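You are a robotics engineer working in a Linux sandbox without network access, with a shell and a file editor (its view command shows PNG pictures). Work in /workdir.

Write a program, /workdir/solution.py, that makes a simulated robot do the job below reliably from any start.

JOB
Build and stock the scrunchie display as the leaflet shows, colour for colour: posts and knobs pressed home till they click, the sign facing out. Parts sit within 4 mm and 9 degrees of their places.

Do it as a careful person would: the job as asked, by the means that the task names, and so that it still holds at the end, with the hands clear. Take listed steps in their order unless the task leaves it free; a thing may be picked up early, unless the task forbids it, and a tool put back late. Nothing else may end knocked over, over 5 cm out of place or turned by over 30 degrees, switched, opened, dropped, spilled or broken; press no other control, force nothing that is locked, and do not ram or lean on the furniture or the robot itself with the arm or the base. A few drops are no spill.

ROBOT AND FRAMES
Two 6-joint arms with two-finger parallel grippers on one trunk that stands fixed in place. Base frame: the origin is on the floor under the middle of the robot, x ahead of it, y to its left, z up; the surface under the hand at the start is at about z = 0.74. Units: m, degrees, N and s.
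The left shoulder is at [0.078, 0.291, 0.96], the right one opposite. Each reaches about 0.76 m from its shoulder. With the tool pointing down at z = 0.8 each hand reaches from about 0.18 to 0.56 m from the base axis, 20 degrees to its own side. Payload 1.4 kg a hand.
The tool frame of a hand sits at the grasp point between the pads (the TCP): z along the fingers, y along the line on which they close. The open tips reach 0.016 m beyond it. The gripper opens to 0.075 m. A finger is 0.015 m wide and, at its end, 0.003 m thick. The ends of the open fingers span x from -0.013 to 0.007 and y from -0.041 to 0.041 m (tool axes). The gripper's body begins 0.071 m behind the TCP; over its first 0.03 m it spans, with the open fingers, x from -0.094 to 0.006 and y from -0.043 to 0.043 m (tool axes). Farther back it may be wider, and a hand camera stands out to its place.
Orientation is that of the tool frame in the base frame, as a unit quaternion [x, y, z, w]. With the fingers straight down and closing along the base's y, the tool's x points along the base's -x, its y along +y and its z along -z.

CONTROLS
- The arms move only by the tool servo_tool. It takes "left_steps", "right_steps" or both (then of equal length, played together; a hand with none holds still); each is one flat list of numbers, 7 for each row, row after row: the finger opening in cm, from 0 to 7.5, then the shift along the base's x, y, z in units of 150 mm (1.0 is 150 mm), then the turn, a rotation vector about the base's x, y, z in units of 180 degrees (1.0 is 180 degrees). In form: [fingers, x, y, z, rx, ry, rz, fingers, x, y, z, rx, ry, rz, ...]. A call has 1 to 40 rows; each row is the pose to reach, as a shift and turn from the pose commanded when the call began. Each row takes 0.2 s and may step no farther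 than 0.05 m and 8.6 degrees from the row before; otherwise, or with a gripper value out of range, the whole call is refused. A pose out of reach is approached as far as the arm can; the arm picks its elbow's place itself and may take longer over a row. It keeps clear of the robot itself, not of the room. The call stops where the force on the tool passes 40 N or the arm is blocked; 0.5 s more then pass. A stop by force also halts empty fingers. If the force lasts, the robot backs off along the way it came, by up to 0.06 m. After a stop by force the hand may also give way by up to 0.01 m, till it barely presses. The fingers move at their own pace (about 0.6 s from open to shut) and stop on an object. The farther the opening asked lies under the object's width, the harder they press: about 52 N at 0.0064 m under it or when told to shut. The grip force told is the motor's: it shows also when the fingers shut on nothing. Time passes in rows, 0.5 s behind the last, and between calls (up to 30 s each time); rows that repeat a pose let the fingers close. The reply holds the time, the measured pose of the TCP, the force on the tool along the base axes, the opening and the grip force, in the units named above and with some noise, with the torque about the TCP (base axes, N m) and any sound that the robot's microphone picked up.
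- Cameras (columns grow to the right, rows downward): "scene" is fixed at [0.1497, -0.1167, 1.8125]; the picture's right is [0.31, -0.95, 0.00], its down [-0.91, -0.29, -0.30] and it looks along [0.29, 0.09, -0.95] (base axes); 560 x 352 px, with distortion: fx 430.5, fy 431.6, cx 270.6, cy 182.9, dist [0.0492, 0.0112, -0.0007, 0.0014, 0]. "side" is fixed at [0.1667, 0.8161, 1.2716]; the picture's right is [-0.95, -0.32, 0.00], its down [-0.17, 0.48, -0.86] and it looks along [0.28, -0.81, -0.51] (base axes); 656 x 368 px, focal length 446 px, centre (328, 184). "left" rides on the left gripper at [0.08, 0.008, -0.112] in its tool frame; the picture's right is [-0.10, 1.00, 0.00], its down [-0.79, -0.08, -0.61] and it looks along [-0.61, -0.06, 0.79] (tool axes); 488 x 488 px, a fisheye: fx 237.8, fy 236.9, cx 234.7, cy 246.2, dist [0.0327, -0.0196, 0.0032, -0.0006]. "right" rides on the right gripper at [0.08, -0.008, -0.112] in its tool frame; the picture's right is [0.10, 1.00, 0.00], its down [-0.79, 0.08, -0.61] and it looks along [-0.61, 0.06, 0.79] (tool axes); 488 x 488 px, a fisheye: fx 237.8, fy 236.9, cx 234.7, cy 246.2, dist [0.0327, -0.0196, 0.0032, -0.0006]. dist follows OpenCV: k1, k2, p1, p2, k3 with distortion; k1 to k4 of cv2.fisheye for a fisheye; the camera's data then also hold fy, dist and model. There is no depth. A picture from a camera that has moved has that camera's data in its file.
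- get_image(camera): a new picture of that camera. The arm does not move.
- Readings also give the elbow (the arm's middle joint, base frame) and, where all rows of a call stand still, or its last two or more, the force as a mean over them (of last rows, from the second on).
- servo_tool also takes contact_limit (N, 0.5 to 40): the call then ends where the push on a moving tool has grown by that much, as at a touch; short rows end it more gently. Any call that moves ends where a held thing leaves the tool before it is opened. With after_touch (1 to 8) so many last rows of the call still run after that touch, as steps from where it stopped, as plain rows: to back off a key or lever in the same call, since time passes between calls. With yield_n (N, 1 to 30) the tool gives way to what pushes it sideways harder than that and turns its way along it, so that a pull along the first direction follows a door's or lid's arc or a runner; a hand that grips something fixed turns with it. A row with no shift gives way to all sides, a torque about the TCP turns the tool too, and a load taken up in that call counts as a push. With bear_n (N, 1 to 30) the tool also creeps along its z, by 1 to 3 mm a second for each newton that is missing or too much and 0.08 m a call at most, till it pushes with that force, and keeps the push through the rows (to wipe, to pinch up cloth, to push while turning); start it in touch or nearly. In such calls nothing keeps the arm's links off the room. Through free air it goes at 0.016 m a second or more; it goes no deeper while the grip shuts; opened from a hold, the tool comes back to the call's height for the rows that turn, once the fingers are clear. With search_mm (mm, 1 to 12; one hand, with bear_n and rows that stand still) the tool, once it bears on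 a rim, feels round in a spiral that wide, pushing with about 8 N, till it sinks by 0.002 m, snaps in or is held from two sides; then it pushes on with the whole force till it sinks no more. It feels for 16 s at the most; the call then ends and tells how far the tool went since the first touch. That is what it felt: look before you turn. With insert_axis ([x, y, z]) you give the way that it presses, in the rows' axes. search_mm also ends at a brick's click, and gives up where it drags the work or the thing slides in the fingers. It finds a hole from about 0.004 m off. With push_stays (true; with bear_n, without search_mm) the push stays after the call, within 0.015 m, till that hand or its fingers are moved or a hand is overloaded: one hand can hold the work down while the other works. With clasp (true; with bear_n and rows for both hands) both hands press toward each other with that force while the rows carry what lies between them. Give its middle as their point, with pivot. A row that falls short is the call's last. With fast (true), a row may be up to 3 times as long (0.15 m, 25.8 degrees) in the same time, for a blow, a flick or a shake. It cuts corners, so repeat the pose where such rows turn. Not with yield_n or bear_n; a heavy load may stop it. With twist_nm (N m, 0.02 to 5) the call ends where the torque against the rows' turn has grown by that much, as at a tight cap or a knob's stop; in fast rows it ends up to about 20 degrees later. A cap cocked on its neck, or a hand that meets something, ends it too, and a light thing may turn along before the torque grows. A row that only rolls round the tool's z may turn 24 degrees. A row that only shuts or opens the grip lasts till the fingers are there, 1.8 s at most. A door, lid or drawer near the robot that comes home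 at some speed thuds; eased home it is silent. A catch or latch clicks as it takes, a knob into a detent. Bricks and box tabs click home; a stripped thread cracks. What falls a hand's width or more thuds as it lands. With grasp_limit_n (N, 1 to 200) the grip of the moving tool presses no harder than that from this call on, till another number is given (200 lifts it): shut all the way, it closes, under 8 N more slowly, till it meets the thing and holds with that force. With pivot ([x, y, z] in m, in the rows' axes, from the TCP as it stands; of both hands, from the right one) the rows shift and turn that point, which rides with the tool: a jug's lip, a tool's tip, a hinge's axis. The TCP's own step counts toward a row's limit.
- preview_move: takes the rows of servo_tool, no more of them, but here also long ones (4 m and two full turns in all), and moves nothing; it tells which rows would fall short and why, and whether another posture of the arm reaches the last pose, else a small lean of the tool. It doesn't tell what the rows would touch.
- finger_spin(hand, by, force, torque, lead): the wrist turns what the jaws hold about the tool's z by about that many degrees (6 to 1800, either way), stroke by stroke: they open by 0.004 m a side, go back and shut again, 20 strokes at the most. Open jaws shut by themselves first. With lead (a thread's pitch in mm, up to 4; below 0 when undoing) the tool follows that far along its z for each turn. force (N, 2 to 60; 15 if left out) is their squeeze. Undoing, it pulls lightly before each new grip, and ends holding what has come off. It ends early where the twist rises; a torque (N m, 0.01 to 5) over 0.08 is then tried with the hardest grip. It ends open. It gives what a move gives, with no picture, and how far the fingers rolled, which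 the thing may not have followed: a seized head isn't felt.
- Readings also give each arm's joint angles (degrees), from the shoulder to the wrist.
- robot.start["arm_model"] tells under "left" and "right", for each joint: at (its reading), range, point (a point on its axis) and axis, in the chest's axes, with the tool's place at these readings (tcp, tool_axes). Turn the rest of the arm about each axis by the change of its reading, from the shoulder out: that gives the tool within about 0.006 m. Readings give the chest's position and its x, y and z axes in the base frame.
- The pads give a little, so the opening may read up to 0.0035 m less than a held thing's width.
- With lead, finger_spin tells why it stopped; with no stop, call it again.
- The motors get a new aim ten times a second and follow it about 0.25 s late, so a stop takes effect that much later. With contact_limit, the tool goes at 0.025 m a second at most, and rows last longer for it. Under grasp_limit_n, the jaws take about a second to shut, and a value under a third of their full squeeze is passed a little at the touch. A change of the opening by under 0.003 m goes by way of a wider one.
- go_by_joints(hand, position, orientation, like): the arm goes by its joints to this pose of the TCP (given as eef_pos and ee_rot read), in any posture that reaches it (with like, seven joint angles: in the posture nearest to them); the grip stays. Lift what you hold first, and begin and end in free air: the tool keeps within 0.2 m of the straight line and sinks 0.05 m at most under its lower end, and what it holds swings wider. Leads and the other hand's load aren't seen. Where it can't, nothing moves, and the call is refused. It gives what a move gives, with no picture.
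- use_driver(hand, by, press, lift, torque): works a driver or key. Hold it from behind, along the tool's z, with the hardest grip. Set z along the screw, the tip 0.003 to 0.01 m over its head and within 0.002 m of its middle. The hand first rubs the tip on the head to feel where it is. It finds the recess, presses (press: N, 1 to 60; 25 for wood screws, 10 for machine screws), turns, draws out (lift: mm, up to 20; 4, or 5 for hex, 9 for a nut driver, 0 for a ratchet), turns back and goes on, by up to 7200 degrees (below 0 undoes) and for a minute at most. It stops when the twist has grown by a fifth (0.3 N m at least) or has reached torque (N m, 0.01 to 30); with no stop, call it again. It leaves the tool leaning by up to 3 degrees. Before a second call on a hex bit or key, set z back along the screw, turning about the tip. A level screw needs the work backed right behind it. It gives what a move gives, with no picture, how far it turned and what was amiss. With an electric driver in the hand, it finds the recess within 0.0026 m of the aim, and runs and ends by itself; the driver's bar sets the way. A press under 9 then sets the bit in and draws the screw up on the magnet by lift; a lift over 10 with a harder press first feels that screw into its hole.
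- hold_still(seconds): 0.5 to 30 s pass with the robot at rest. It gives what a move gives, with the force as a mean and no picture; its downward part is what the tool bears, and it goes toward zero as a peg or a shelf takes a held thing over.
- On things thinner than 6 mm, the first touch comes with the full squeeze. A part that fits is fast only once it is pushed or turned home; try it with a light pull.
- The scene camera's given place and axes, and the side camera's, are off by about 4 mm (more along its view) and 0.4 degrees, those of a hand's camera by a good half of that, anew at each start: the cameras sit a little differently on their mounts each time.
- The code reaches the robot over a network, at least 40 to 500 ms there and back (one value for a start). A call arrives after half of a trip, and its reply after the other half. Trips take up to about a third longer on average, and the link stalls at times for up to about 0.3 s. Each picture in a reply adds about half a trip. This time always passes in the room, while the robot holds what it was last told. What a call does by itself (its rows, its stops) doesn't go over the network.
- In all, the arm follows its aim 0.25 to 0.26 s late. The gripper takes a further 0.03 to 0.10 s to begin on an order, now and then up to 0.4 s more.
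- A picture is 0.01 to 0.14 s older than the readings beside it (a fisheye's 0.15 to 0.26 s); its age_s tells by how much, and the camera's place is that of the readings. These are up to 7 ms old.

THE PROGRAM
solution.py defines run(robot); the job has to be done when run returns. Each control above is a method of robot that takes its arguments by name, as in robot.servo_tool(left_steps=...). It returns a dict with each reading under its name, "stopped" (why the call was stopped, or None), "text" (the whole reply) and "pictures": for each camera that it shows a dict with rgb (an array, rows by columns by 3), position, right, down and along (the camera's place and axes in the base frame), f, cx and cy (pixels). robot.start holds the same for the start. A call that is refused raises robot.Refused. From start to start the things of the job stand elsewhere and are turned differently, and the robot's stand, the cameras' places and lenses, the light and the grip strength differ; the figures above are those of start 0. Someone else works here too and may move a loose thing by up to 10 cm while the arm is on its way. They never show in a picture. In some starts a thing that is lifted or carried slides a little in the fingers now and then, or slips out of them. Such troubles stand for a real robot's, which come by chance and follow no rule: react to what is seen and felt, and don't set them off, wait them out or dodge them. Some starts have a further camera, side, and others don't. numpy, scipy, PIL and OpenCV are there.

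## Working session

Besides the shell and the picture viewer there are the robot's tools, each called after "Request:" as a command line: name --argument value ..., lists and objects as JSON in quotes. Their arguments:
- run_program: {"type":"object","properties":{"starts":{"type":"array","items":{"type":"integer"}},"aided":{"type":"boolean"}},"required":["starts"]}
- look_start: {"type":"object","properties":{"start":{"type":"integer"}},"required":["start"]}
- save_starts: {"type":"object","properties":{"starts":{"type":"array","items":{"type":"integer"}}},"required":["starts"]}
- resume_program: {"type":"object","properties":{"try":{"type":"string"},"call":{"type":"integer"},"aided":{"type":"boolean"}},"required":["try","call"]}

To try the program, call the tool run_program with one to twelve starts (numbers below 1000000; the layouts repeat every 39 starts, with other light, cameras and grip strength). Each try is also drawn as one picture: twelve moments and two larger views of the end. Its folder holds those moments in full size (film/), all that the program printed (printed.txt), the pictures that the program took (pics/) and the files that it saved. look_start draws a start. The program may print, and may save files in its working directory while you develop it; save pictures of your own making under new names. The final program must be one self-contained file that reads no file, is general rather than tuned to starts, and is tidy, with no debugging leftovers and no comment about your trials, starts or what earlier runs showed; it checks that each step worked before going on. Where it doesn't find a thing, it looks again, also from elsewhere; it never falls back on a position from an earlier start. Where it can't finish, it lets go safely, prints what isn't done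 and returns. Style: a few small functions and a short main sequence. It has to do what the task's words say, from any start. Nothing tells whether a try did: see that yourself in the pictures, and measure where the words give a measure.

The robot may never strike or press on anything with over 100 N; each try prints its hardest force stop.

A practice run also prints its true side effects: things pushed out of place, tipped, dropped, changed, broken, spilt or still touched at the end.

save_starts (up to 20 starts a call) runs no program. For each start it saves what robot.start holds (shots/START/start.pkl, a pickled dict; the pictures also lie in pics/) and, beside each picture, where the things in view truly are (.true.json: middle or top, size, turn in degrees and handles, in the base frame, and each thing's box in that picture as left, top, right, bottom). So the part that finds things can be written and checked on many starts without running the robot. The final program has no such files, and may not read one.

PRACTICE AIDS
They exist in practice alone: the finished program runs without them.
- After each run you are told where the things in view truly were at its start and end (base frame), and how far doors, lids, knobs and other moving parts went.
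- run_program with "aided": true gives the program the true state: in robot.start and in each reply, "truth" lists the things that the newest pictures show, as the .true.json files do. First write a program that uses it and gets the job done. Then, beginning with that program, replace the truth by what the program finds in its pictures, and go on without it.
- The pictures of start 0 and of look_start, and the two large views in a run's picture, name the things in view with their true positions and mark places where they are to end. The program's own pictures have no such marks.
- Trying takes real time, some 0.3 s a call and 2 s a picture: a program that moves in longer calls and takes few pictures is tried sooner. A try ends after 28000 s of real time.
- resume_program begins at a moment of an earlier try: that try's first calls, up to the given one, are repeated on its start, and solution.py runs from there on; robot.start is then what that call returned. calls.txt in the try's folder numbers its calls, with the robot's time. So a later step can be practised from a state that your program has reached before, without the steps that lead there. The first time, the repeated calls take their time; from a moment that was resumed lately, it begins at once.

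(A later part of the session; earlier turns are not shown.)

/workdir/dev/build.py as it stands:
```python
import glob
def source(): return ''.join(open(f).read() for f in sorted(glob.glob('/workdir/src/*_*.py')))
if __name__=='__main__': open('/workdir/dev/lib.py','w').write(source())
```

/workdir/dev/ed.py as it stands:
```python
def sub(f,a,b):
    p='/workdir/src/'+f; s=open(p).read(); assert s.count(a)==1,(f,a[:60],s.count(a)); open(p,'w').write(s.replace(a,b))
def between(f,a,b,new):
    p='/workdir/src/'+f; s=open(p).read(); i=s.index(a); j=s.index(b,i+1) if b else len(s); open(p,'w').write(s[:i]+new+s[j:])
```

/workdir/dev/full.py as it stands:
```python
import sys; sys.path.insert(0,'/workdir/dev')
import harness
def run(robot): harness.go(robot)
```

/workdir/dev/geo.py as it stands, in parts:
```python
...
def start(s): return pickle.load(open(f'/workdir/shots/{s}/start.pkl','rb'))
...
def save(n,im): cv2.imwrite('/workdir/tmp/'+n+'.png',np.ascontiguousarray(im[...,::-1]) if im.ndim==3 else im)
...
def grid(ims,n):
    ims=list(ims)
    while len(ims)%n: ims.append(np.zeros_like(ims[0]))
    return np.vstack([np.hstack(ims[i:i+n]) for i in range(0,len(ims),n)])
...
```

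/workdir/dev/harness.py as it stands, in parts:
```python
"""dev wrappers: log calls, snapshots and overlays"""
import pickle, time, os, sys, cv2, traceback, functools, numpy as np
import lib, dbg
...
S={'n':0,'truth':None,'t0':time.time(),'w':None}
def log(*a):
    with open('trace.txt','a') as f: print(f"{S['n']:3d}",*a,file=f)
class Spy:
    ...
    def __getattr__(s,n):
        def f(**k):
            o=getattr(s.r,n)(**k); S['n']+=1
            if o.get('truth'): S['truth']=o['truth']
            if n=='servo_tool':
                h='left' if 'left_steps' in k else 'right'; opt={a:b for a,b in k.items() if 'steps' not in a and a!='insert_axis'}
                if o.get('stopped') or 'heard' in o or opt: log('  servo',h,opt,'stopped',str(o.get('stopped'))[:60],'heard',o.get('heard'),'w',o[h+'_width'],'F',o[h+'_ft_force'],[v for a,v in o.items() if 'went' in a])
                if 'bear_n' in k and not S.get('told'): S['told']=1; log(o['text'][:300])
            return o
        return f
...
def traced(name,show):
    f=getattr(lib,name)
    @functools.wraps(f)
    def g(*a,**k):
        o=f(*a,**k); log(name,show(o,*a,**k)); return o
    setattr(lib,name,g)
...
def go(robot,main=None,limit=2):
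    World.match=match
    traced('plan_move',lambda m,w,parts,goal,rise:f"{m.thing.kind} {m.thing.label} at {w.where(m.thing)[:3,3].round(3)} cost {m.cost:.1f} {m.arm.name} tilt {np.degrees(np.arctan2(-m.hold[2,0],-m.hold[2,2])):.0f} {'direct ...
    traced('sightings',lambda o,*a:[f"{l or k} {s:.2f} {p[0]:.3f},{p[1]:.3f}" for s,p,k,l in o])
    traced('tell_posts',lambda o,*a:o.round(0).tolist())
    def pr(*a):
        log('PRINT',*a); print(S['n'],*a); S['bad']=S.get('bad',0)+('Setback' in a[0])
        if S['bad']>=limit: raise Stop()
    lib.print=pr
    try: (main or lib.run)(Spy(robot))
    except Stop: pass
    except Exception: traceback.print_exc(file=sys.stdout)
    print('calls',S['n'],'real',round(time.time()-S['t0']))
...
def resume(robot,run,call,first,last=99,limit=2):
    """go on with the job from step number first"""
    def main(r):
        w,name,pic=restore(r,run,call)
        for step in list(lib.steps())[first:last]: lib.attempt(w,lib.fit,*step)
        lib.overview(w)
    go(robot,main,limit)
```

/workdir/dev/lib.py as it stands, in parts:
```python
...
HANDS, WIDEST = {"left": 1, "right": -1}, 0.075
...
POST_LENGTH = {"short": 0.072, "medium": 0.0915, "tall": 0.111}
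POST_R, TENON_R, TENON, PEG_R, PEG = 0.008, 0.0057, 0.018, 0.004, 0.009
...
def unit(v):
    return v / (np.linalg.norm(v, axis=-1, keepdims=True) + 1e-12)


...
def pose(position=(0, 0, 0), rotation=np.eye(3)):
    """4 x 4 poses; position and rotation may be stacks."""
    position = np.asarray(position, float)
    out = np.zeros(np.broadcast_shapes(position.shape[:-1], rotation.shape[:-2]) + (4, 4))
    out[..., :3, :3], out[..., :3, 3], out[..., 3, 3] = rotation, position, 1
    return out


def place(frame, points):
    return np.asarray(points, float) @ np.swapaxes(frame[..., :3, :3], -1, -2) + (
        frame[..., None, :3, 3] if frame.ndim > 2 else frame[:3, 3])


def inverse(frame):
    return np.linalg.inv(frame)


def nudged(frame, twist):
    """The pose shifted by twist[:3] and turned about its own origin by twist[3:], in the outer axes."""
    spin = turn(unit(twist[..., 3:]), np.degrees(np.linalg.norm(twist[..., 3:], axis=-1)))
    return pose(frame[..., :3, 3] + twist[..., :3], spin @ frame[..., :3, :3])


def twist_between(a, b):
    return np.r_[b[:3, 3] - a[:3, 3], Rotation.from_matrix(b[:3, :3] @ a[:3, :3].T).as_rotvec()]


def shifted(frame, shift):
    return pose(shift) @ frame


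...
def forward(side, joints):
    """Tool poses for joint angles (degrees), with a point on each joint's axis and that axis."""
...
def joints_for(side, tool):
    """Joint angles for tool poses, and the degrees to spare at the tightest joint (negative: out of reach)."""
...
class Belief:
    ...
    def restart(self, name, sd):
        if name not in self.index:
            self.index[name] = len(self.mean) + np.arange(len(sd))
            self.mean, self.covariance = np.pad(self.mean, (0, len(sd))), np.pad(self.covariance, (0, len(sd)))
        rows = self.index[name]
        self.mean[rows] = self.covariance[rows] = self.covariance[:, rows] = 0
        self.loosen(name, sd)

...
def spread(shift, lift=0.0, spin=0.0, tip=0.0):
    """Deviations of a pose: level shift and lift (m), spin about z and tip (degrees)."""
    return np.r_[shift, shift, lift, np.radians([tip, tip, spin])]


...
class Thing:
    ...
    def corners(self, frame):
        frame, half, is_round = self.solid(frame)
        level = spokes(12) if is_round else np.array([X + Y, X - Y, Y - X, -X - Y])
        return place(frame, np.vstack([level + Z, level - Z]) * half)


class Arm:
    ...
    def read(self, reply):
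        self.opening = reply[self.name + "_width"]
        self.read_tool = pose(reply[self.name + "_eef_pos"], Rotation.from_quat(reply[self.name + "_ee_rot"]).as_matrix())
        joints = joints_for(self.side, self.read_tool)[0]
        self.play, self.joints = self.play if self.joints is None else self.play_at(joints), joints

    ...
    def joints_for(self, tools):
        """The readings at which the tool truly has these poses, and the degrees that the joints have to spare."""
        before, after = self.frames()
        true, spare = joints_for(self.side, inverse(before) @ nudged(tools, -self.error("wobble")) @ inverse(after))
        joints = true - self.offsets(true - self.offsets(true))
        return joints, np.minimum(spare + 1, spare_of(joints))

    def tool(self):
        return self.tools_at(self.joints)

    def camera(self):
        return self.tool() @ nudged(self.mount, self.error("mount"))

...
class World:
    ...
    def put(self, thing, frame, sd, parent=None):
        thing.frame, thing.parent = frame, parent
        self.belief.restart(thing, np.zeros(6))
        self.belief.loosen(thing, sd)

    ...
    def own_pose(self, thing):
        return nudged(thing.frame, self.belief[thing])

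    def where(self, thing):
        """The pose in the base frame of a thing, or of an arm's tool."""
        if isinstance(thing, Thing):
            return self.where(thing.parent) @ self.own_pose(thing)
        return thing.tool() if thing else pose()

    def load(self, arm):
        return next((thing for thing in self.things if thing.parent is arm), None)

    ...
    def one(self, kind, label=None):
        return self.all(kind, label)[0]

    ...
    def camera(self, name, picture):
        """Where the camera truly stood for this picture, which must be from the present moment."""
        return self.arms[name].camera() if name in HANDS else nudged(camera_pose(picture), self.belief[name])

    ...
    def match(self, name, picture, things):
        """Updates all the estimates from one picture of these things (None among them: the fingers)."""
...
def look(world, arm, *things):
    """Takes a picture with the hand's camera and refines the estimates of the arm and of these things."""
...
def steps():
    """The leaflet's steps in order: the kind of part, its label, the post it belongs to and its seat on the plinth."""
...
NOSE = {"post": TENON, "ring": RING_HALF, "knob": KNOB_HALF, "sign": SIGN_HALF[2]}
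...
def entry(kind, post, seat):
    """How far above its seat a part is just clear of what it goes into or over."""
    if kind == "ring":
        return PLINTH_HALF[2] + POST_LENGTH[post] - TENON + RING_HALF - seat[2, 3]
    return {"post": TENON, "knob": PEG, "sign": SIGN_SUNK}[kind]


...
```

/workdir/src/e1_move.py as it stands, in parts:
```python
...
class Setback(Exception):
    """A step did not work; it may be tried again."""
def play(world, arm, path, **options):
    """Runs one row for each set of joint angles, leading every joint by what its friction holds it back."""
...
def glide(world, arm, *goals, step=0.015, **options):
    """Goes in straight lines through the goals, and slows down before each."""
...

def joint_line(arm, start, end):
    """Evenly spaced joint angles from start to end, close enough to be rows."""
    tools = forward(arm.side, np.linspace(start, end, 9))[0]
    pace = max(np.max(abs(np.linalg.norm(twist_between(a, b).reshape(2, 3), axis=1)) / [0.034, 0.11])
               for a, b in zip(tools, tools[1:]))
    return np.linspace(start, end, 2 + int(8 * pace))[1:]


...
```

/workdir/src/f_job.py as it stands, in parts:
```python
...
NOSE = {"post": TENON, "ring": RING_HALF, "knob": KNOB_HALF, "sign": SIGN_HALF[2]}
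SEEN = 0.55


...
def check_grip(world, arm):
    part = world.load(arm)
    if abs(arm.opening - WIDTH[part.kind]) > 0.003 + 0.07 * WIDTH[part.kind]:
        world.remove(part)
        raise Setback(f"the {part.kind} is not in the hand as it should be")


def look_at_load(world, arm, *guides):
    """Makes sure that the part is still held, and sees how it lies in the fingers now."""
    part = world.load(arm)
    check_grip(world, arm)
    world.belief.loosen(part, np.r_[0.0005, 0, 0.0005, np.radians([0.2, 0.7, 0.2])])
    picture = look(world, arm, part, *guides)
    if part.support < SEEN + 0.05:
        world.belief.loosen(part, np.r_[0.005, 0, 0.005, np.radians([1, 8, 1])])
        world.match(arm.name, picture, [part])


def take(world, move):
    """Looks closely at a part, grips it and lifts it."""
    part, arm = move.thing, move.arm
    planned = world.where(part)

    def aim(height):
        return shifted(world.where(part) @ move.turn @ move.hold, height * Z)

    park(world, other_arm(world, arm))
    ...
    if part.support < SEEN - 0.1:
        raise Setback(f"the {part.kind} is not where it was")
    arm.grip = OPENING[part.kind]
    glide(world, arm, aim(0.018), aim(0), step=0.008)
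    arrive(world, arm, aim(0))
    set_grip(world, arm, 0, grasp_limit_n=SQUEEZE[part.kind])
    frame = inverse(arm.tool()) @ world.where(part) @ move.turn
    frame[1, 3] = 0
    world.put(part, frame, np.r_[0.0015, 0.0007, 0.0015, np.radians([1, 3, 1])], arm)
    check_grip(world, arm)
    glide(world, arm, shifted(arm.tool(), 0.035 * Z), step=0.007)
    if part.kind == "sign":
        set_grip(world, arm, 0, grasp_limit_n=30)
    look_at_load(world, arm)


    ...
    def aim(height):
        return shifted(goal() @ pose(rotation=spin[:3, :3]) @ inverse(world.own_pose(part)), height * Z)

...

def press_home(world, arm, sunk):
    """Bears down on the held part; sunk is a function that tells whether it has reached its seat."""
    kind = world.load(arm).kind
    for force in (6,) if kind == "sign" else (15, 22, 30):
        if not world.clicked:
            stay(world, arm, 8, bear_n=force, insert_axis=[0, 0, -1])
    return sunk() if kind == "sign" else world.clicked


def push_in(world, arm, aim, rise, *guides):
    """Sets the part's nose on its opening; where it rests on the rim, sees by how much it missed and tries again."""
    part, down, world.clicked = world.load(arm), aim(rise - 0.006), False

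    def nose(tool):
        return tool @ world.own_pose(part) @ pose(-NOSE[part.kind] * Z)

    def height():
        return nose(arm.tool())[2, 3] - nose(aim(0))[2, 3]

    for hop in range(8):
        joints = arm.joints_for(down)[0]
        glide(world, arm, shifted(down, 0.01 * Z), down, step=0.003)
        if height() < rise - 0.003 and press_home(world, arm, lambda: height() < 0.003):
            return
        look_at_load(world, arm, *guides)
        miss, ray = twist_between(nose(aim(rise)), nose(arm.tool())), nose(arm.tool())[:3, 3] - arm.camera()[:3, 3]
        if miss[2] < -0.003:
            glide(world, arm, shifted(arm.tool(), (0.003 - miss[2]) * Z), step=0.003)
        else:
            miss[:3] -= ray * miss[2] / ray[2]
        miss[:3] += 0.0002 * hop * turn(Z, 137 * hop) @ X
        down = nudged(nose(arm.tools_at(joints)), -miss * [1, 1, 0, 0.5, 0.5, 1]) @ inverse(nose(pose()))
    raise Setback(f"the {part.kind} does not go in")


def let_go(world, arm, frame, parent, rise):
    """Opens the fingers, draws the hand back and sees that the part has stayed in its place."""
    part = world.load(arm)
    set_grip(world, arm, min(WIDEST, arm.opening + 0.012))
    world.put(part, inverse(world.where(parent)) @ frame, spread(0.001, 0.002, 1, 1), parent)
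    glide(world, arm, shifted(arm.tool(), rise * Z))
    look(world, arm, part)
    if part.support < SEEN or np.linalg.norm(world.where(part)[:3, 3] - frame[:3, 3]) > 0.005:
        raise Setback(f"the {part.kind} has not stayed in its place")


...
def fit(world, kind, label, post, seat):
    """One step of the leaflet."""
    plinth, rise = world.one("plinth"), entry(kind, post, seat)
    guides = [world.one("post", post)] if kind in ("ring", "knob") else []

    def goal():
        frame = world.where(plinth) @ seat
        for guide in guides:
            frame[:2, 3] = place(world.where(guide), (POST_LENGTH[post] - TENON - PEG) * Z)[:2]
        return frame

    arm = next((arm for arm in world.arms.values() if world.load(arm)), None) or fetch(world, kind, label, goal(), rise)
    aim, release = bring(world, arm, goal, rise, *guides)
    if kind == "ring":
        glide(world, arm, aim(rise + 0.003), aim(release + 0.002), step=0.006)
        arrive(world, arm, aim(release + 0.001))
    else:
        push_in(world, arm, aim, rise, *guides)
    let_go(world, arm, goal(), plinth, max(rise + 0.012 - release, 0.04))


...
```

```bash
cd /workdir/dev; cat > crop.py <<'E'
# zoomed crops of overlays: python crop.py x0 y0 size RUN:call ...
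import sys; sys.path.insert(0,'/workdir/dev')
from geo import *
x,y,n=map(int,sys.argv[1:4]); ims=[]
for a in sys.argv[4:]:
    r,cs=a.split(':')
    for c in cs.split(','):
        f=glob.glob(f'/workdir/runs/{r}*/ov/{int(c):03d}_*.jpg')[0]; im=cv2.resize(cv2.imread(f)[y:y+n,x:x+n,::-1],(440,440),interpolation=cv2.INTER_CUBIC)
        cv2.putText(im,c,(5,20),0,0.7,(255,255,0),2); ims.append(im)
save('a',grid(ims,min(4,len(ims))))
E
python crop.py 290 250 360 014_start28:76,79,82,97 014_start22:368,371,374,395; grep -n "servo" ../runs/014_start22/trace.txt | tail -3 | cut -c1-200
```

```text
185:308   servo right {'grasp_limit_n': 8} stopped None heard None w 0.0521 F [1.9, -0.4, 0.2] []
200:336   servo left {'grasp_limit_n': 8} stopped None heard None w 0.0543 F [-1.2, -0.5, 4.2] []
215:362   servo right {'grasp_limit_n': 200} stopped None heard None w 0.0254 F [-1.4, -0.5, 0.9] []
```

View /workdir/tmp/a.png

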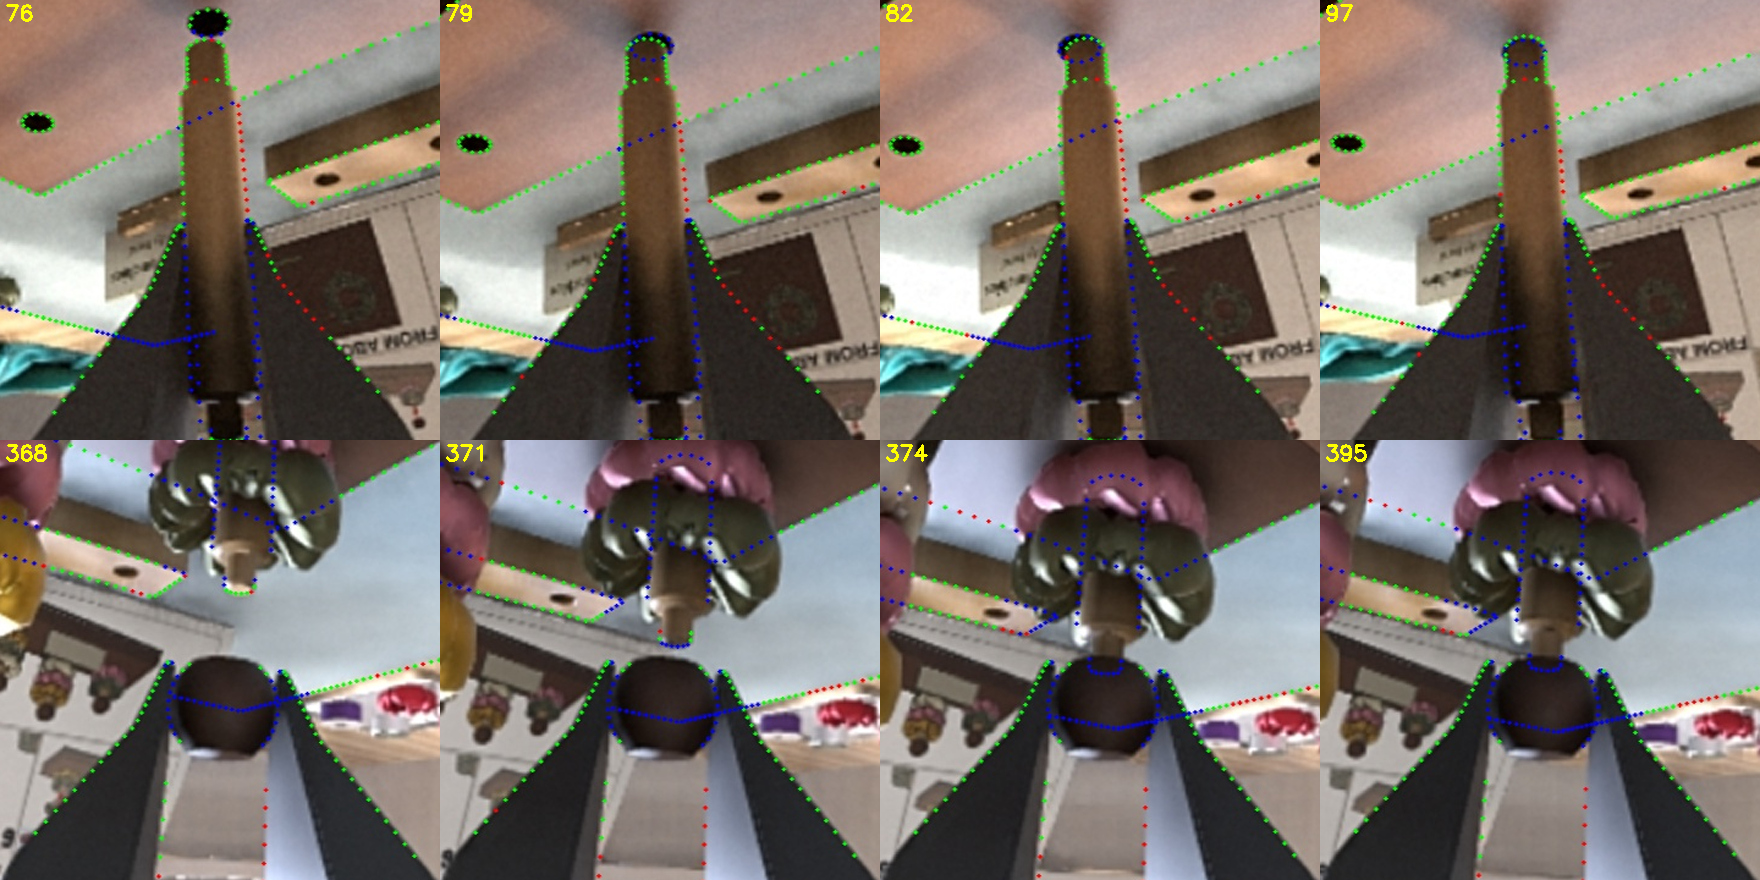

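```bash
cd /workdir/dev; cat > t43.py <<'E'
from dbg import *
import sys
np.set_printoptions(precision=1,suppress=True,linewidth=200)
run,a,b,k=sys.argv[1],int(sys.argv[2]),int(sys.argv[3]),int(sys.argv[4]); kind,label,post,seat=list(steps())[k]
for f in sorted(glob.glob(f'/workdir/runs/{run}/snap/*.pkl')):
    n=int(f.split('/')[-1][:3])
    if not a<=n<=b: continue
    w,name,pic,T=pickle.load(open(f,'rb')); arm=w.arms[name]; t=w.load(arm)
    if not t: continue
    def nose():
        g=w.where(w.one('plinth'))@seat
        if kind=='knob': g[:2,3]=place(w.where(w.one('post',post)),(POST_LENGTH[post]-TENON-PEG)*Z)[:2]
        return 1000*(place(w.where(t),-NOSE[kind]*Z)-place(g,-NOSE[kind]*Z)-entry(kind,post,seat)*Z)
    m0=nose(); w.belief.restart((arm.name, "wobble"), spread(0.0008, 0.0008, 0.2, 0.2)); w.match(name,pic,[None,w.one('mat'),w.one('plinth'),w.one('rack')]); w.match(name,pic,[t])
    print(n,m0,nose(),'axis',np.degrees(w.where(t)[:2,2]),'cmd-read',1000*twist_between(arm.read_tool,arm.command)[:3],(joints_for(arm.side,arm.command)[0]-arm.joints).round(2),'ray',unit(w.where(t)[:3,3]-arm.camera()[:3,3]).round(1))
E
export OMP_NUM_THREADS=1 OPENBLAS_NUM_THREADS=1; python t43.py 014_start28 76 131 1; python t43.py 014_start22 371 426 12 | head -14; python t43.py 014_start22 50 58 0;python t43.py 014_start22 74 83 1; python t43.py 014_start22 98 107 2
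```

```text
76 [-1.1 -1.2 11.2] [-1.1 -1.2 11.4] axis [ 0.4 -0.3] cmd-read [-0.5  1.8 -8.3] [ 0.   0.7  1.  -1.4  0.4 -0.1] ray [ 0.7 -0.4 -0.6]
79 [-0.2 -1.1  0.3] [-1.1 -1.4  0.7] axis [ 0.4 -0.1] cmd-read [ -1.    2.4 -11.2] [-0.1  1.   1.3 -1.9  0.3  0.1] ray [ 0.7 -0.4 -0.6]
82 [-0.1  1.6 -0.4] [0.3 1.9 0.6] axis [ 0.1 -0.3] cmd-read [ -0.3   2.6 -11.2] [-0.1  1.2  0.8 -1.4  0.3  0.1] ray [ 0.7 -0.4 -0.6]
85 [-0.1 -0.3 -0.2] [0.4 0.9 0.7] axis [ 0.4 -0.4] cmd-read [ -1.5   1.9 -11.2] [ 0.   1.2  0.8 -1.2  0.3  0.1] ray [ 0.7 -0.4 -0.6]
88 [-2.1  0.7 -1.5] [-2.1  1.4 -0.8] axis [ 0.7 -0.6] cmd-read [-1.3  1.3 -9.3] [ 0.   0.9  0.9 -1.3  0.1 -0. ] ray [ 0.7 -0.4 -0.6]
91 [ 0.4 -1.3  0.2] [ 0.2 -1.4  1. ] axis [ 0.6 -0.5] cmd-read [ -1.5   1.4 -10.9] [ 0.1  1.   1.1 -1.6  0.3  0.1] ray [ 0.7 -0.4 -0.6]
94 [-0.5  0.   0.2] [-0.8  0.1  1. ] axis [ 0.5 -0.4] cmd-read [ -0.6   2.4 -10.4] [-0.1  1.1  0.8 -1.2  0.1 -0. ] ray [ 0.7 -0.4 -0.6]
97 [-2.4  1.5 -0.3] [-2.5  2.  -0.1] axis [ 0.7 -0.6] cmd-read [ 0.3  2.6 -9.3] [-0.2  1.   0.7 -1.3  0.3 -0. ] ray [ 0.7 -0.4 -0.6]
100 [ 0.6 -1.5  0.9] [ 0.7 -1.1  1.2] axis [ 0.6 -0.6] cmd-read [ -0.8   1.7 -10.2] [-0.1  1.   1.1 -1.7  0.1  0. ] ray [ 0.7 -0.5 -0.6]
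104 [-2.7 -0.9 25.6] [-2.6 -0.6 25.6] axis [0.2 0.1] cmd-read [ 1.   1.2 -8.8] [-0.1  1.   0.7 -1.5  0.4  0.1] ray [ 0.7 -0.5 -0.6]
107 [-0.7  0.3 11.9] [-1.  -0.2 11.9] axis [ 0.3 -0.4] cmd-read [ 0.1  1.9 -8.6] [-0.1  0.8  1.  -1.6  0.3 -0.2] ray [ 0.7 -0.5 -0.6]
110 [-1.1 -1.5  0.9] [-0.9 -1.   0.9] axis [0.3 0.2] cmd-read [ -0.6   2.1 -11.6] [-0.2  1.2  1.1 -2.   0.   0.2] ray [ 0.7 -0.5 -0.6]
113 [-0.   1.   0.4] [-0.2  1.1  0.9] axis [-0.2 -0. ] cmd-read [ -0.3   2.7 -11.3] [-0.1  1.3  0.8 -1.4  0.3  0.1] ray [ 0.7 -0.5 -0.6]
116 [ 0.2 -0.1  0.6] [0.1 0.3 1. ] axis [0.2 0.1] cmd-read [ -1.4   2.7 -11.4] [-0.1  1.1  1.  -1.5  0.4  0.2] ray [ 0.7 -0.5 -0.6]
119 [-0.9  0.7  0.5] [-0.5  1.6  0.8] axis [ 0.3 -0.4] cmd-read [ -1.3   3.1 -11.4] [-0.1  1.1  1.2 -1.7  0.3  0.1] ray [ 0.7 -0.5 -0.6]
122 [-2.9  0.6 -0.9] [-2.4  1.5 -0.7] axis [ 0.3 -0.2] cmd-read [ -1.1   0.8 -10.2] [ 0.1  1.1  0.8 -1.4  0.4  0.5] ray [ 0.7 -0.5 -0.6]
125 [ 2.4 -2.7  1.2] [ 2.3 -2.   1.3] axis [0.1 0. ] cmd-read [ -1.7   2.4 -11.8] [-0.1  1.1  1.1 -1.6  0.2  0.1] ray [ 0.7 -0.5 -0.6]
128 [-2.9  1.3 -0.5] [-3.2  1.1 -0.1] axis [ 0.2 -0.2] cmd-read [ -1.6   1.8 -10.2] [ 0.   1.   1.  -1.4  0.2  0.1] ray [ 0.7 -0.5 -0.6]
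131 [ 0.3 -1.8  1. ] [ 0.4 -1.2  1.2] axis [ 0.3 -0.1] cmd-read [ -1.    2.5 -11.2] [-0.   1.1  1.2 -1.9  0.6  0.4] ray [ 0.7 -0.5 -0.6]
371 [-0.7 -1.   5.6] [ 0.2 -2.   5.9] axis [-0.2 -0. ] cmd-read [-1.2  1.3 -3.2] [ 0.1  0.6 -0.6  0.5 -0.   0.2] ray [ 0.8  0.5 -0.2]
374 [-0.9  0.6 -2.3] [-0.4 -0.1 -2. ] axis [-0.2  0. ] cmd-read [-2.   0.8 -9.7] [ 0.1  0.9  0.4 -0.7 -0.4  0.3] ray [ 0.8  0.5 -0.2]
377 [ 6.1  5.5 -0.8] [ 5.7  5.7 -0.2] axis [-0.5 -0.5] cmd-read [ -1.1  -2.5 -11.2] [-0.2  0.9  0.3 -0.2 -0.5 -0.1] ray [ 0.8  0.5 -0.2]
380 [ 0.3 -1.4 -1.7] [ 0.5 -1.2 -0.8] axis [ 0.1 -0.1] cmd-read [ -0.5  -1.3 -10.2] [-0.1  0.8  0.6 -0.8 -0.3 -0.2] ray [ 0.8  0.5 -0.2]
383 [ 3.3  3.3 -0.7] [ 4.5  2.1 -0.3] axis [-0.4 -0.4] cmd-read [ -3.   -1.6 -10.6] [-0.   0.8  0.5 -0.1 -0.4  0.1] ray [ 0.8  0.5 -0.2]
386 [-0.9 -1.  -1.4] [-0.2 -1.7 -0.9] axis [-0.1  0.1] cmd-read [-2.8  0.2 -9.7] [ 0.1  0.8  0.3 -0.3 -0.5 -0.1] ray [ 0.8  0.5 -0.2]
389 [ 2.3  1.6 -0.6] [ 2.4  1.3 -0.3] axis [0.1 0.1] cmd-read [ -2.1   0.3 -10.2] [ 0.   0.8  0.5 -0.7 -0.5  0.2] ray [ 0.8  0.5 -0.2]
392 [-0.3  1.5 -1. ] [-0.1  0.9 -0.6] axis [0.1 0.1] cmd-read [-2.2  0.  -9.9] [ 0.1  0.7  0.6 -0.8 -0.4 -0.2] ray [ 0.8  0.5 -0.2]
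395 [ 0.6 -0.6 -1.3] [-0.4  0.1 -1. ] axis [0.2 0.2] cmd-read [ 0.5 -0.8 -9.5] [-0.3  0.9  0.4 -0.9 -0.7 -0.3] ray [ 0.8  0.5 -0.2]
399 [ 0.3 -0.1 21.7] [ 0.1  0.2 21.6] axis [-0.  -0.2] cmd-read [ 0.5 -1.7 -5.8] [-0.2  0.5  0.1 -0.1 -0.4  0. ] ray [ 0.8  0.5 -0.2]
402 [-1.7 -1.1  6. ] [-1.5 -1.3  5.9] axis [0.1 0.2] cmd-read [ 1.  -0.  -3.7] [-0.1  0.6 -0.2 -0.1 -0.3 -0.3] ray [ 0.8  0.5 -0.2]
405 [-0.6  0.5 -1.1] [-0.4  0.1 -0.9] axis [-0.2 -0. ] cmd-read [ -1.1  -0.6 -10.6] [-0.   0.9  0.7 -1.  -0.2 -0.2] ray [ 0.8  0.5 -0.2]
408 [ 4.   3.5 -0.3] [ 3.9  3.4 -0. ] axis [-0.6 -0.5] cmd-read [ -2.3  -2.6 -11.5] [-0.1  0.8  0.6 -0.2 -0.4 -0.2] ray [ 0.8  0.5 -0.2]
411 [-1.  -1.7 -1.4] [-0.8 -1.9 -1. ] axis [-0.2  0.1] cmd-read [ -1.   -1.3 -10.3] [-0.2  1.   0.1 -0.1 -0.5 -0. ] ray [ 0.8  0.5 -0.2]
50 [-0.5  0.4  6.3] [-1.3  0.7  5.3] axis [-0.1 -0. ] cmd-read [-1.3 -1.  -3.1] [ 0.1  0.4  0.2 -0.3 -0.4 -0.3] ray [ 0.8 -0.4 -0.4]
53 [-0.4  0.2 -1.1] [-1.2  0.3 -0.9] axis [ 0.3 -0.3] cmd-read [-1.1 -0.4 -9.1] [ 0.1  1.4  0.1 -0.8 -0.2 -0.1] ray [ 0.8 -0.4 -0.4]
56 [ 5.7 -3.3  0.2] [ 5.2 -4.   0.4] axis [-0.3  0.2] cmd-read [ -4.4   1.7 -10.5] [ 0.1  1.1  0.3  0.1  0.1 -0. ] ray [ 0.8 -0.4 -0.4]
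75 [127.3 -19.1   4.6] [127.1 -19.3   5. ] axis [ 0.6 -0.2] cmd-read [ 2.1 -1.7 10.6] [ 0.  -0.6 -1.   0.8 -0.1 -0.1] ray [ 0.8 -0.4 -0.4]
78 [-0.8  1.6 19.2] [-0.8  1.5 19.7] axis [ 0.7 -0.7] cmd-read [-0.7 -2.5  5. ] [ 0.2 -0.8  0.6 -0.8 -0.3 -0.2] ray [ 0.8 -0.5 -0.4]
81 [-3.2  0.7  4.6] [-3.4  0.8  4.6] axis [ 0.9 -0.2] cmd-read [ 0.4 -1.2 -1.9] [ 0.1  0.4  0.1 -0.6  0.   0.1] ray [ 0.8 -0.5 -0.4]
99 [127.8 180.5   6.6] [128.8 179.    6.2] axis [ 0.7 -0.1] cmd-read [ 2.  -0.5  8.3] [-0.  -0.8  0.1 -0.2 -0.1 -0.1] ray [ 0.8 -0.2 -0.5]
102 [-1.4  1.  20.1] [-0.6  0.1 21.1] axis [ 0.3 -0. ] cmd-read [ 0.   0.3 -3.5] [ 0.1  0.3  0.2 -0.4  0.3  0.2] ray [ 0.7 -0.5 -0.5]
105 [-0.1  0.9  5. ] [-0.2  0.8  4.6] axis [ 1. -1.] cmd-read [-1.2  0.2 -3.4] [ 0.1  0.2  0.2 -0.2  0.1 -0.2] ray [ 0.7 -0.5 -0.5]
```

```bash
cd /workdir/runs; grep "servo" 014_start22/trace.txt | grep -v "stopped None" | cut -c1-250; grep -i "force\|stop" 014_start22/calls.txt | head -5; tail -3 014_start22/printed.txt | cut -c1-300; grep -A14 " 58 time" 014_start22/trace.txt | tail -4 | cut -c1-200; cd ../dev; cat > t44.py <<'E'
from dbg import *
import sys
np.set_printoptions(precision=1,suppress=True,linewidth=200)
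for f in sorted(glob.glob(f'/workdir/runs/{sys.argv[1]}/snap/*.pkl'))[:int(sys.argv[2])]:
    w,name,pic,T=pickle.load(open(f,'rb'))
    if name in HANDS: arm=w.arms[name]; print(f[-12:-4],1000*twist_between(arm.read_tool,arm.command)[:3],end='; ')
E
python t44.py 014_start22 45
```

```text
 60   servo left {} stopped stopped in row 2 (left hand): the force on the tool passed i heard None w 0.0262 F [-1.1, -0.6, 0.5] []
 85   servo left {} stopped stopped in row 2 (left hand): the force on the tool passed i heard None w 0.0262 F [0.8, -0.5, -0.3] []
395 Setback: the knob does not go in
426 Setback: the knob does not go in
calls 426 real 1093
 62     left [-1.2 -1.5 -0.5][0.1 0.1 0.2] mat 0.42/0.2  pli 0.70/0.9  rac 0.72/0.4 
 62     left  pos 0.80/1.0 [-0.4 -0.1  0.4][-0.3 -0.1 -0. ] err [6.3 3.1 0.4] tilt 0/0
 62 plan_move post tall at [0.624 0.013 0.772] cost 1.8 left tilt 45 direct
 65     left [ 0.7  1.1 -0.5][ 0.   0.1 -0. ] mat 0.54/0.2  pli 0.87/0.2  rac 0.85/0.8 
007_left [ 1.3 -1.1 -1.5]; 010_left [ 1.2 -1.3 -1.1]; 013_left [ 0.6  0.7 -1.1]; 016_left [ 1.5 -1.6 -1.4]; 21_right [ 2.3 -1.3  0.3]; 24_right [-0.1 -0.3 -1.4]; 27_right [ 0.8 -1.2 -0.7]; 30_right [-0.7  1.   3.2]; 036_left [ 0.1 -0.5 -5.2]; 039_left [-0.6  0.3 -6.4]; 044_left [ 2.2 -1.3  7.6]; 047_left [-1.8 -1.5  3.3]; 050_left [-1.3 -1.  -3.1]; 053_left [-1.1 -0.4 -9.1]; 056_left [ -4.4   1.7 -10.5]; 062_left [0.1 0.  0.1]; 065_left [ 0.6 -1.   0.5]; 068_left [-0.4 -1.2 -1.2]; 075_left [ 2.1 -1.7 10.6]; 078_left [-0.7 -2.5  5. ]; 081_left [ 0.4 -1.2 -1.9]; 087_left [0.  0.1 0. ]; 090_left [-1.7 -0.3 -3.6]; 093_left [-0.6 -2.1 -2.1]; 099_left [ 2.  -0.5  8.3]; 102_left [ 0.   0.3 -3.5]; 105_left [-1.2  0.2 -3.4]; 111_left [0.1 0.1 0.1]; 114_left [-2.2  3.5 -7.5]; 117_left [-2.3  2.  -7.8]; 125_left [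 0.1  0.2 -3.6]; 128_left [ 1.2  2.5 -9. ]; 131_left [ 0.2  1.5 -9.6]; 137_left [ 0.5  1.  -1.3]; 140_left [ -0.8   1.5 -10. ]; 143_left [-2.6  0.9 -9.3]; 150_left [ 1.4 -0.9 -2.8]; 153_left [ 0.8  0.4 -8.3]; 156_left [ -0.    0.8 -10.1]; 164_left [-0.1  0.6 -0.1]; 167_left [-1.6  4.4 -9.4]; 170_left [-2.9  2.3 -9.7]; 177_left [-0.  -0.8  0.4]; 180_left [-0.5  0.3 -8.6]; 
```

```bash
cd /workdir/dev; python - <<'E'
from ed import *
between('f_job.py','def look_at_load(','def take(','''def look_at_load(world, arm, *guides):
    """Makes sure that the part is still held, and sees how it lies in the fingers, in which it may have slid."""
    part = world.load(arm)
    check_grip(world, arm)
    picture = look(world, arm, *guides)
    world.put(part, part.frame, SLIDING, arm)
    world.match(arm.name, picture, [part])
    before, after = (part.corners(inverse(arm.mount) @ frame) for frame in (part.frame, world.own_pose(part)))
    slid = np.linalg.norm(np.cross(after - before, unit(before)), axis=1).max() > 0.003
    world.put(part, world.own_pose(part) if slid else part.frame, GRIPPED, arm)
    world.match(arm.name, picture, [part])


''')
sub('f_job.py','''SEEN = 0.55
''','''GRIPPED = np.r_[0.0008, 0.0006, 0.0008, np.radians([0.7, 0.7, 0.7])]
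SLIDING = np.r_[0.004, 0.0006, 0.004, np.radians([1, 5, 1])]
SEEN = 0.55
''')
sub('f_job.py','np.r_[0.0015, 0.0007, 0.0015, np.radians([1, 3, 1])], arm)','GRIPPED, arm)')
sub('f_job.py','''    look_at_load(world, arm, *guides)
    glide(world, arm, aim(rise + 0.008), step=0.008)
    look_at_load(world, arm, *guides)
    return''','''    look_at_load(world, arm, *guides)
    return''')
between('f_job.py','def press_home(','def let_go(','''def push_in(world, arm, aim, rise, *guides):
    """Lines the part's nose up over its opening and presses it home. Where it meets the rim instead, the next
    tries go nearer to and farther from the camera, which judges that direction worst."""
    part, ready, world.clicked = world.load(arm), rise + 0.005, False
    target = forward(arm.side, arm.joints_for(aim(ready))[0])[0]

    def nose(tool):
        return tool @ world.own_pose(part) @ pose(-NOSE[part.kind] * Z)

    for farther in (0, 0.0013, -0.0013, 0.0026, -0.0026, 0.004, -0.004):
        for tries in range(4):
            come_down(world, arm, target)
            if tries == 0:
                look_at_load(world, arm, *guides)
            away = unit((nose(arm.tool()) - arm.camera())[:3, 3] * [1, 1, 0])
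            miss = twist_between(shifted(nose(aim(ready)), farther * away), nose(arm.tool()))
            if np.linalg.norm(miss * [1, 1, 0.2, 0.02, 0.02, 0.04 * (part.kind == "sign")]) < 0.0006:
                break
            target = nudged(nose(target), -miss) @ inverse(nose(pose()))
        for force in PUSH[part.kind]:
            bear_down(world, arm, nose(arm.tool())[2, 3] - nose(aim(0))[2, 3] + 0.001 * force, force)
            height = nose(arm.tool())[2, 3] - nose(aim(0))[2, 3]
            if height < 0.003 if part.kind == "sign" else world.clicked:
                return
            if height > rise - 0.003:
                break
    raise Setback(f"the {part.kind} does not go in")


''')
sub('f_job.py','SEEN = 0.55\n','PUSH = {"post": (17, 28), "knob": (17, 28), "sign": (7, 12)}\nSEEN = 0.55\n')
sub('f_job.py','''        glide(world, arm, aim(rise + 0.003), aim(release + 0.002), step=0.006)
''','''        glide(world, arm, aim(rise + 0.006), step=0.008)
        look_at_load(world, arm, *guides)
        glide(world, arm, aim(rise + 0.002), aim(release + 0.002), step=0.006)
''')
sub('e1_move.py','''def joint_line(''','''def come_down(world, arm, target):
    """Comes down to where the readings should be target, with every joint arriving from the same side each time,
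    so that what friction leaves of a miss is the same each time too."""
    path = joints_for(arm.side, pose(np.linspace(0.01, 0, 5)[:, None] * Z) @ target)[0]
    aside = path[0] + [0.5, 0, 0, 0, -0.8, 0.8]
    play(world, arm, [(arm.joints + path[0]) / 2, path[0], aside, aside, path[0], *path, path[-1]])


def bear_down(world, arm, depth, force):
    """Goes straight down by depth, or till the push has grown by force."""
    drops = np.linspace(0, depth, 2 + int(depth / 0.003))[1:]
    play(world, arm, joints_for(arm.side, pose(-drops[:, None] * Z) @ arm.read_tool)[0], contact_limit=force)


def joint_line(''')
s=open('harness.py').read()
s=s.replace("                if 'bear_n' in k and not S.get('told'): S['told']=1; log(o['text'][:300])\n","""                extra=[l for l in o['text'].split('\\n') if not re.match(r'(time|left_|right_|chest|truth|heard)',l)]
                if extra and not o.get('stopped'): log('   text',str(extra)[:300])
""").replace("import pickle,","import re, pickle,")
s=s.replace("    traced('tell_posts'","""    def nose_log(o,w,arm,*a):
        L=sys._getframe(2).f_locals; return f"{1000*(L['nose'](arm.tool())-L['nose'](L['aim'](L['rise'])))[:3,3].round(4)} rot {np.degrees(twist_between(L['aim'](0),arm.tool())[3:]).round(1)} far {L['farther']*1000:.1f}"
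    traced('come_down',nose_log); traced('bear_down',nose_log)
    traced('tell_posts'""")
s=s.replace("[:60],","[-75:-40],")
open('harness.py','w').write(s)
E
python build.py; cat > ../solution.py <<'E'
import sys; sys.path.insert(0,'/workdir/dev')
import harness
def run(robot):
    if robot.start['time']>400: harness.resume(robot,'014_start22',352,12)
    else: harness.resume(robot,'014_start28',30,0,3)
E
grep -n "def resume" -A8 harness.py; sed -n '30,33p' ../runs/014_start28/calls.txt
```

```text
74:def resume(robot,run,call,first,last=99,limit=2):
75-    """go on with the job from step number first"""
76-    def main(r):
77-        w,name,pic=restore(r,run,call)
78-        for step in list(lib.steps())[first:last]: lib.attempt(w,lib.fit,*step)
79-        lib.overview(w)
80-    go(robot,main,limit)
30 63.2 s get_image
31 67.5 s servo_tool
32 71.4 s servo_tool
33 75.3 s servo_tool
```

```bash
cd /workdir; cp dev/full.py solution.py
```

```text
(no output)
```

Request:
run_program --starts '[28,7]' --aided true

```text
start 28: the program ran to its end; ended at 773 s after 394 calls; force stops 0; side effects: none; picture: runs/015_start28/film.png
truly, at the start (base frame, m): display plinth middle [0.422, 0.03, 0.766], turned -90.0 degrees; pink sample scrunchie middle [0.318, 0.401, 0.758], turned 11.0 degrees; green sample scrunchie middle [0.408, -0.154, 0.762], turned -140.0 degrees; green sample scrunchie middle [0.436, 0.308, 0.762], turned -10.0 degrees; cream sample scrunchie middle [0.431, -0.242, 0.762], turned 57.0 degrees; pink sample scrunchie middle [0.539, 0.232, 0.762], turned 138.0 degrees; gold sample scrunchie middle [0.323, -0.189, 0.762], turned -79.0 degrees; gold sample scrunchie middle [0.452, 0.209, 0.762], turned 83.0 degrees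; green sample scrunchie middle [0.571, -0.279, 0.762], turned 26.0 degrees; cream sample scrunchie middle [0.313, 0.099, 0.762], turned -44.0 degrees; name sign middle [0.567, -0.095, 0.778], turned -90.0 degrees; short post middle [0.567, 0.07, 0.79], turned -90.0 degrees; post knob middle [0.469, -0.314, 0.764], turned -83.0 degrees; tall post middle [0.567, 0.01, 0.81], turned -90.0 degrees; post knob middle [0.363, -0.371, 0.752], turned 16.0 degrees; medium post middle [0.567, 0.13, 0.8], turned -90.0 degrees
truly, at the end (base frame, m): display plinth middle [0.422, 0.03, 0.766], turned -90.0 degrees; pink sample scrunchie middle [0.438, 0.111, 0.79], turned -67.0 degrees; green sample scrunchie middle [0.439, 0.11, 0.809], turned -79.0 degrees; green sample scrunchie middle [0.439, 0.029, 0.79], turned -38.0 degrees; cream sample scrunchie middle [0.439, -0.051, 0.829], turned 68.0 degrees; pink sample scrunchie middle [0.438, 0.029, 0.829], turned 139.0 degrees; gold sample scrunchie middle [0.439, -0.05, 0.79], turned -19.0 degrees; gold sample scrunchie middle [0.439, 0.029, 0.848], turned 13.0 degrees; green sample scrunchie middle [0.438, -0.05, 0.809], turned 108.0 degrees; cream sample scrunchie middle [0.439, 0.029, 0.809], turned -46.0 degrees; name sign middle [0.567, -0.095, 0.778], turned -90.0 degrees; short post middle [0.438, 0.11, 0.798], turned -98.0 degrees; post knob middle [0.438, 0.11, 0.837], turned -23.0 degrees; tall post middle [0.438, 0.03, 0.818], turned -109.0 degrees; post knob middle [0.528, 0.074, 0.765], turned 102.0 degrees; medium post middle [0.438, -0.05, 0.808], turned -100.0 degrees
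330 Setback: the knob is not where it was
394 Setback: the knob has not stayed in its place
calls 394 real 1037

start 7: the program ran to its end; ended at 730 s after 433 calls; force stops 0; side effects: none; picture: runs/015_start7/film.png
truly, at the start (base frame, m): display plinth middle [0.422, -0.02, 0.766], turned -90.0 degrees; pink sample scrunchie middle [0.382, 0.369, 0.75], turned -128.0 degrees; green sample scrunchie middle [0.441, -0.409, 0.75], turned -126.0 degrees; green sample scrunchie middle [0.271, -0.078, 0.762], turned -34.0 degrees; cream sample scrunchie middle [0.535, -0.31, 0.762], turned 15.0 degrees; pink sample scrunchie middle [0.581, 0.334, 0.762], turned 162.0 degrees; gold sample scrunchie middle [0.477, -0.215, 0.762], turned -68.0 degrees; gold sample scrunchie middle [0.472, 0.354, 0.757], turned 70.0 degrees; green sample scrunchie middle [0.309, -0.425, 0.75], turned -66.0 degrees; cream sample scrunchie middle [0.56, 0.217, 0.762], turned 179.0 degrees; name sign middle [0.567, -0.145, 0.778], turned -90.0 degrees; short post middle [0.567, 0.02, 0.79], turned -90.0 degrees; post knob middle [0.311, -0.222, 0.764], turned 177.0 degrees; tall post middle [0.567, -0.04, 0.81], turned -90.0 degrees; post knob middle [0.625, -0.268, 0.764], turned 17.0 degrees; medium post middle [0.567, 0.08, 0.8], turned -90.0 degrees
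truly, at the end (base frame, m): display plinth middle [0.422, -0.02, 0.766], turned -90.0 degrees; pink sample scrunchie middle [0.438, 0.061, 0.79], turned 85.0 degrees; green sample scrunchie middle [0.438, -0.02, 0.79], turned -24.0 degrees; green sample scrunchie middle [0.437, 0.059, 0.809], turned -36.0 degrees; cream sample scrunchie middle [0.437, -0.02, 0.809], turned 35.0 degrees; pink sample scrunchie middle [0.438, -0.02, 0.829], turned 111.0 degrees; gold sample scrunchie middle [0.437, -0.101, 0.79], turned -77.0 degrees; gold sample scrunchie middle [0.438, -0.02, 0.848], turned -68.0 degrees; green sample scrunchie middle [0.438, -0.101, 0.809], turned 3.0 degrees; cream sample scrunchie middle [0.438, -0.101, 0.829], turned 119.0 degrees; name sign middle [0.385, -0.02, 0.792], turned -90.0 degrees; short post middle [0.438, 0.06, 0.798], turned -110.0 degrees; post knob middle [0.438, 0.06, 0.837], turned -153.0 degrees; tall post middle [0.438, -0.02, 0.818], turned -111.0 degrees; post knob middle [0.438, -0.1, 0.857], turned -4.0 degrees; medium post middle [0.438, -0.1, 0.808], turned -90.0 degrees
calls 433 real 988
```

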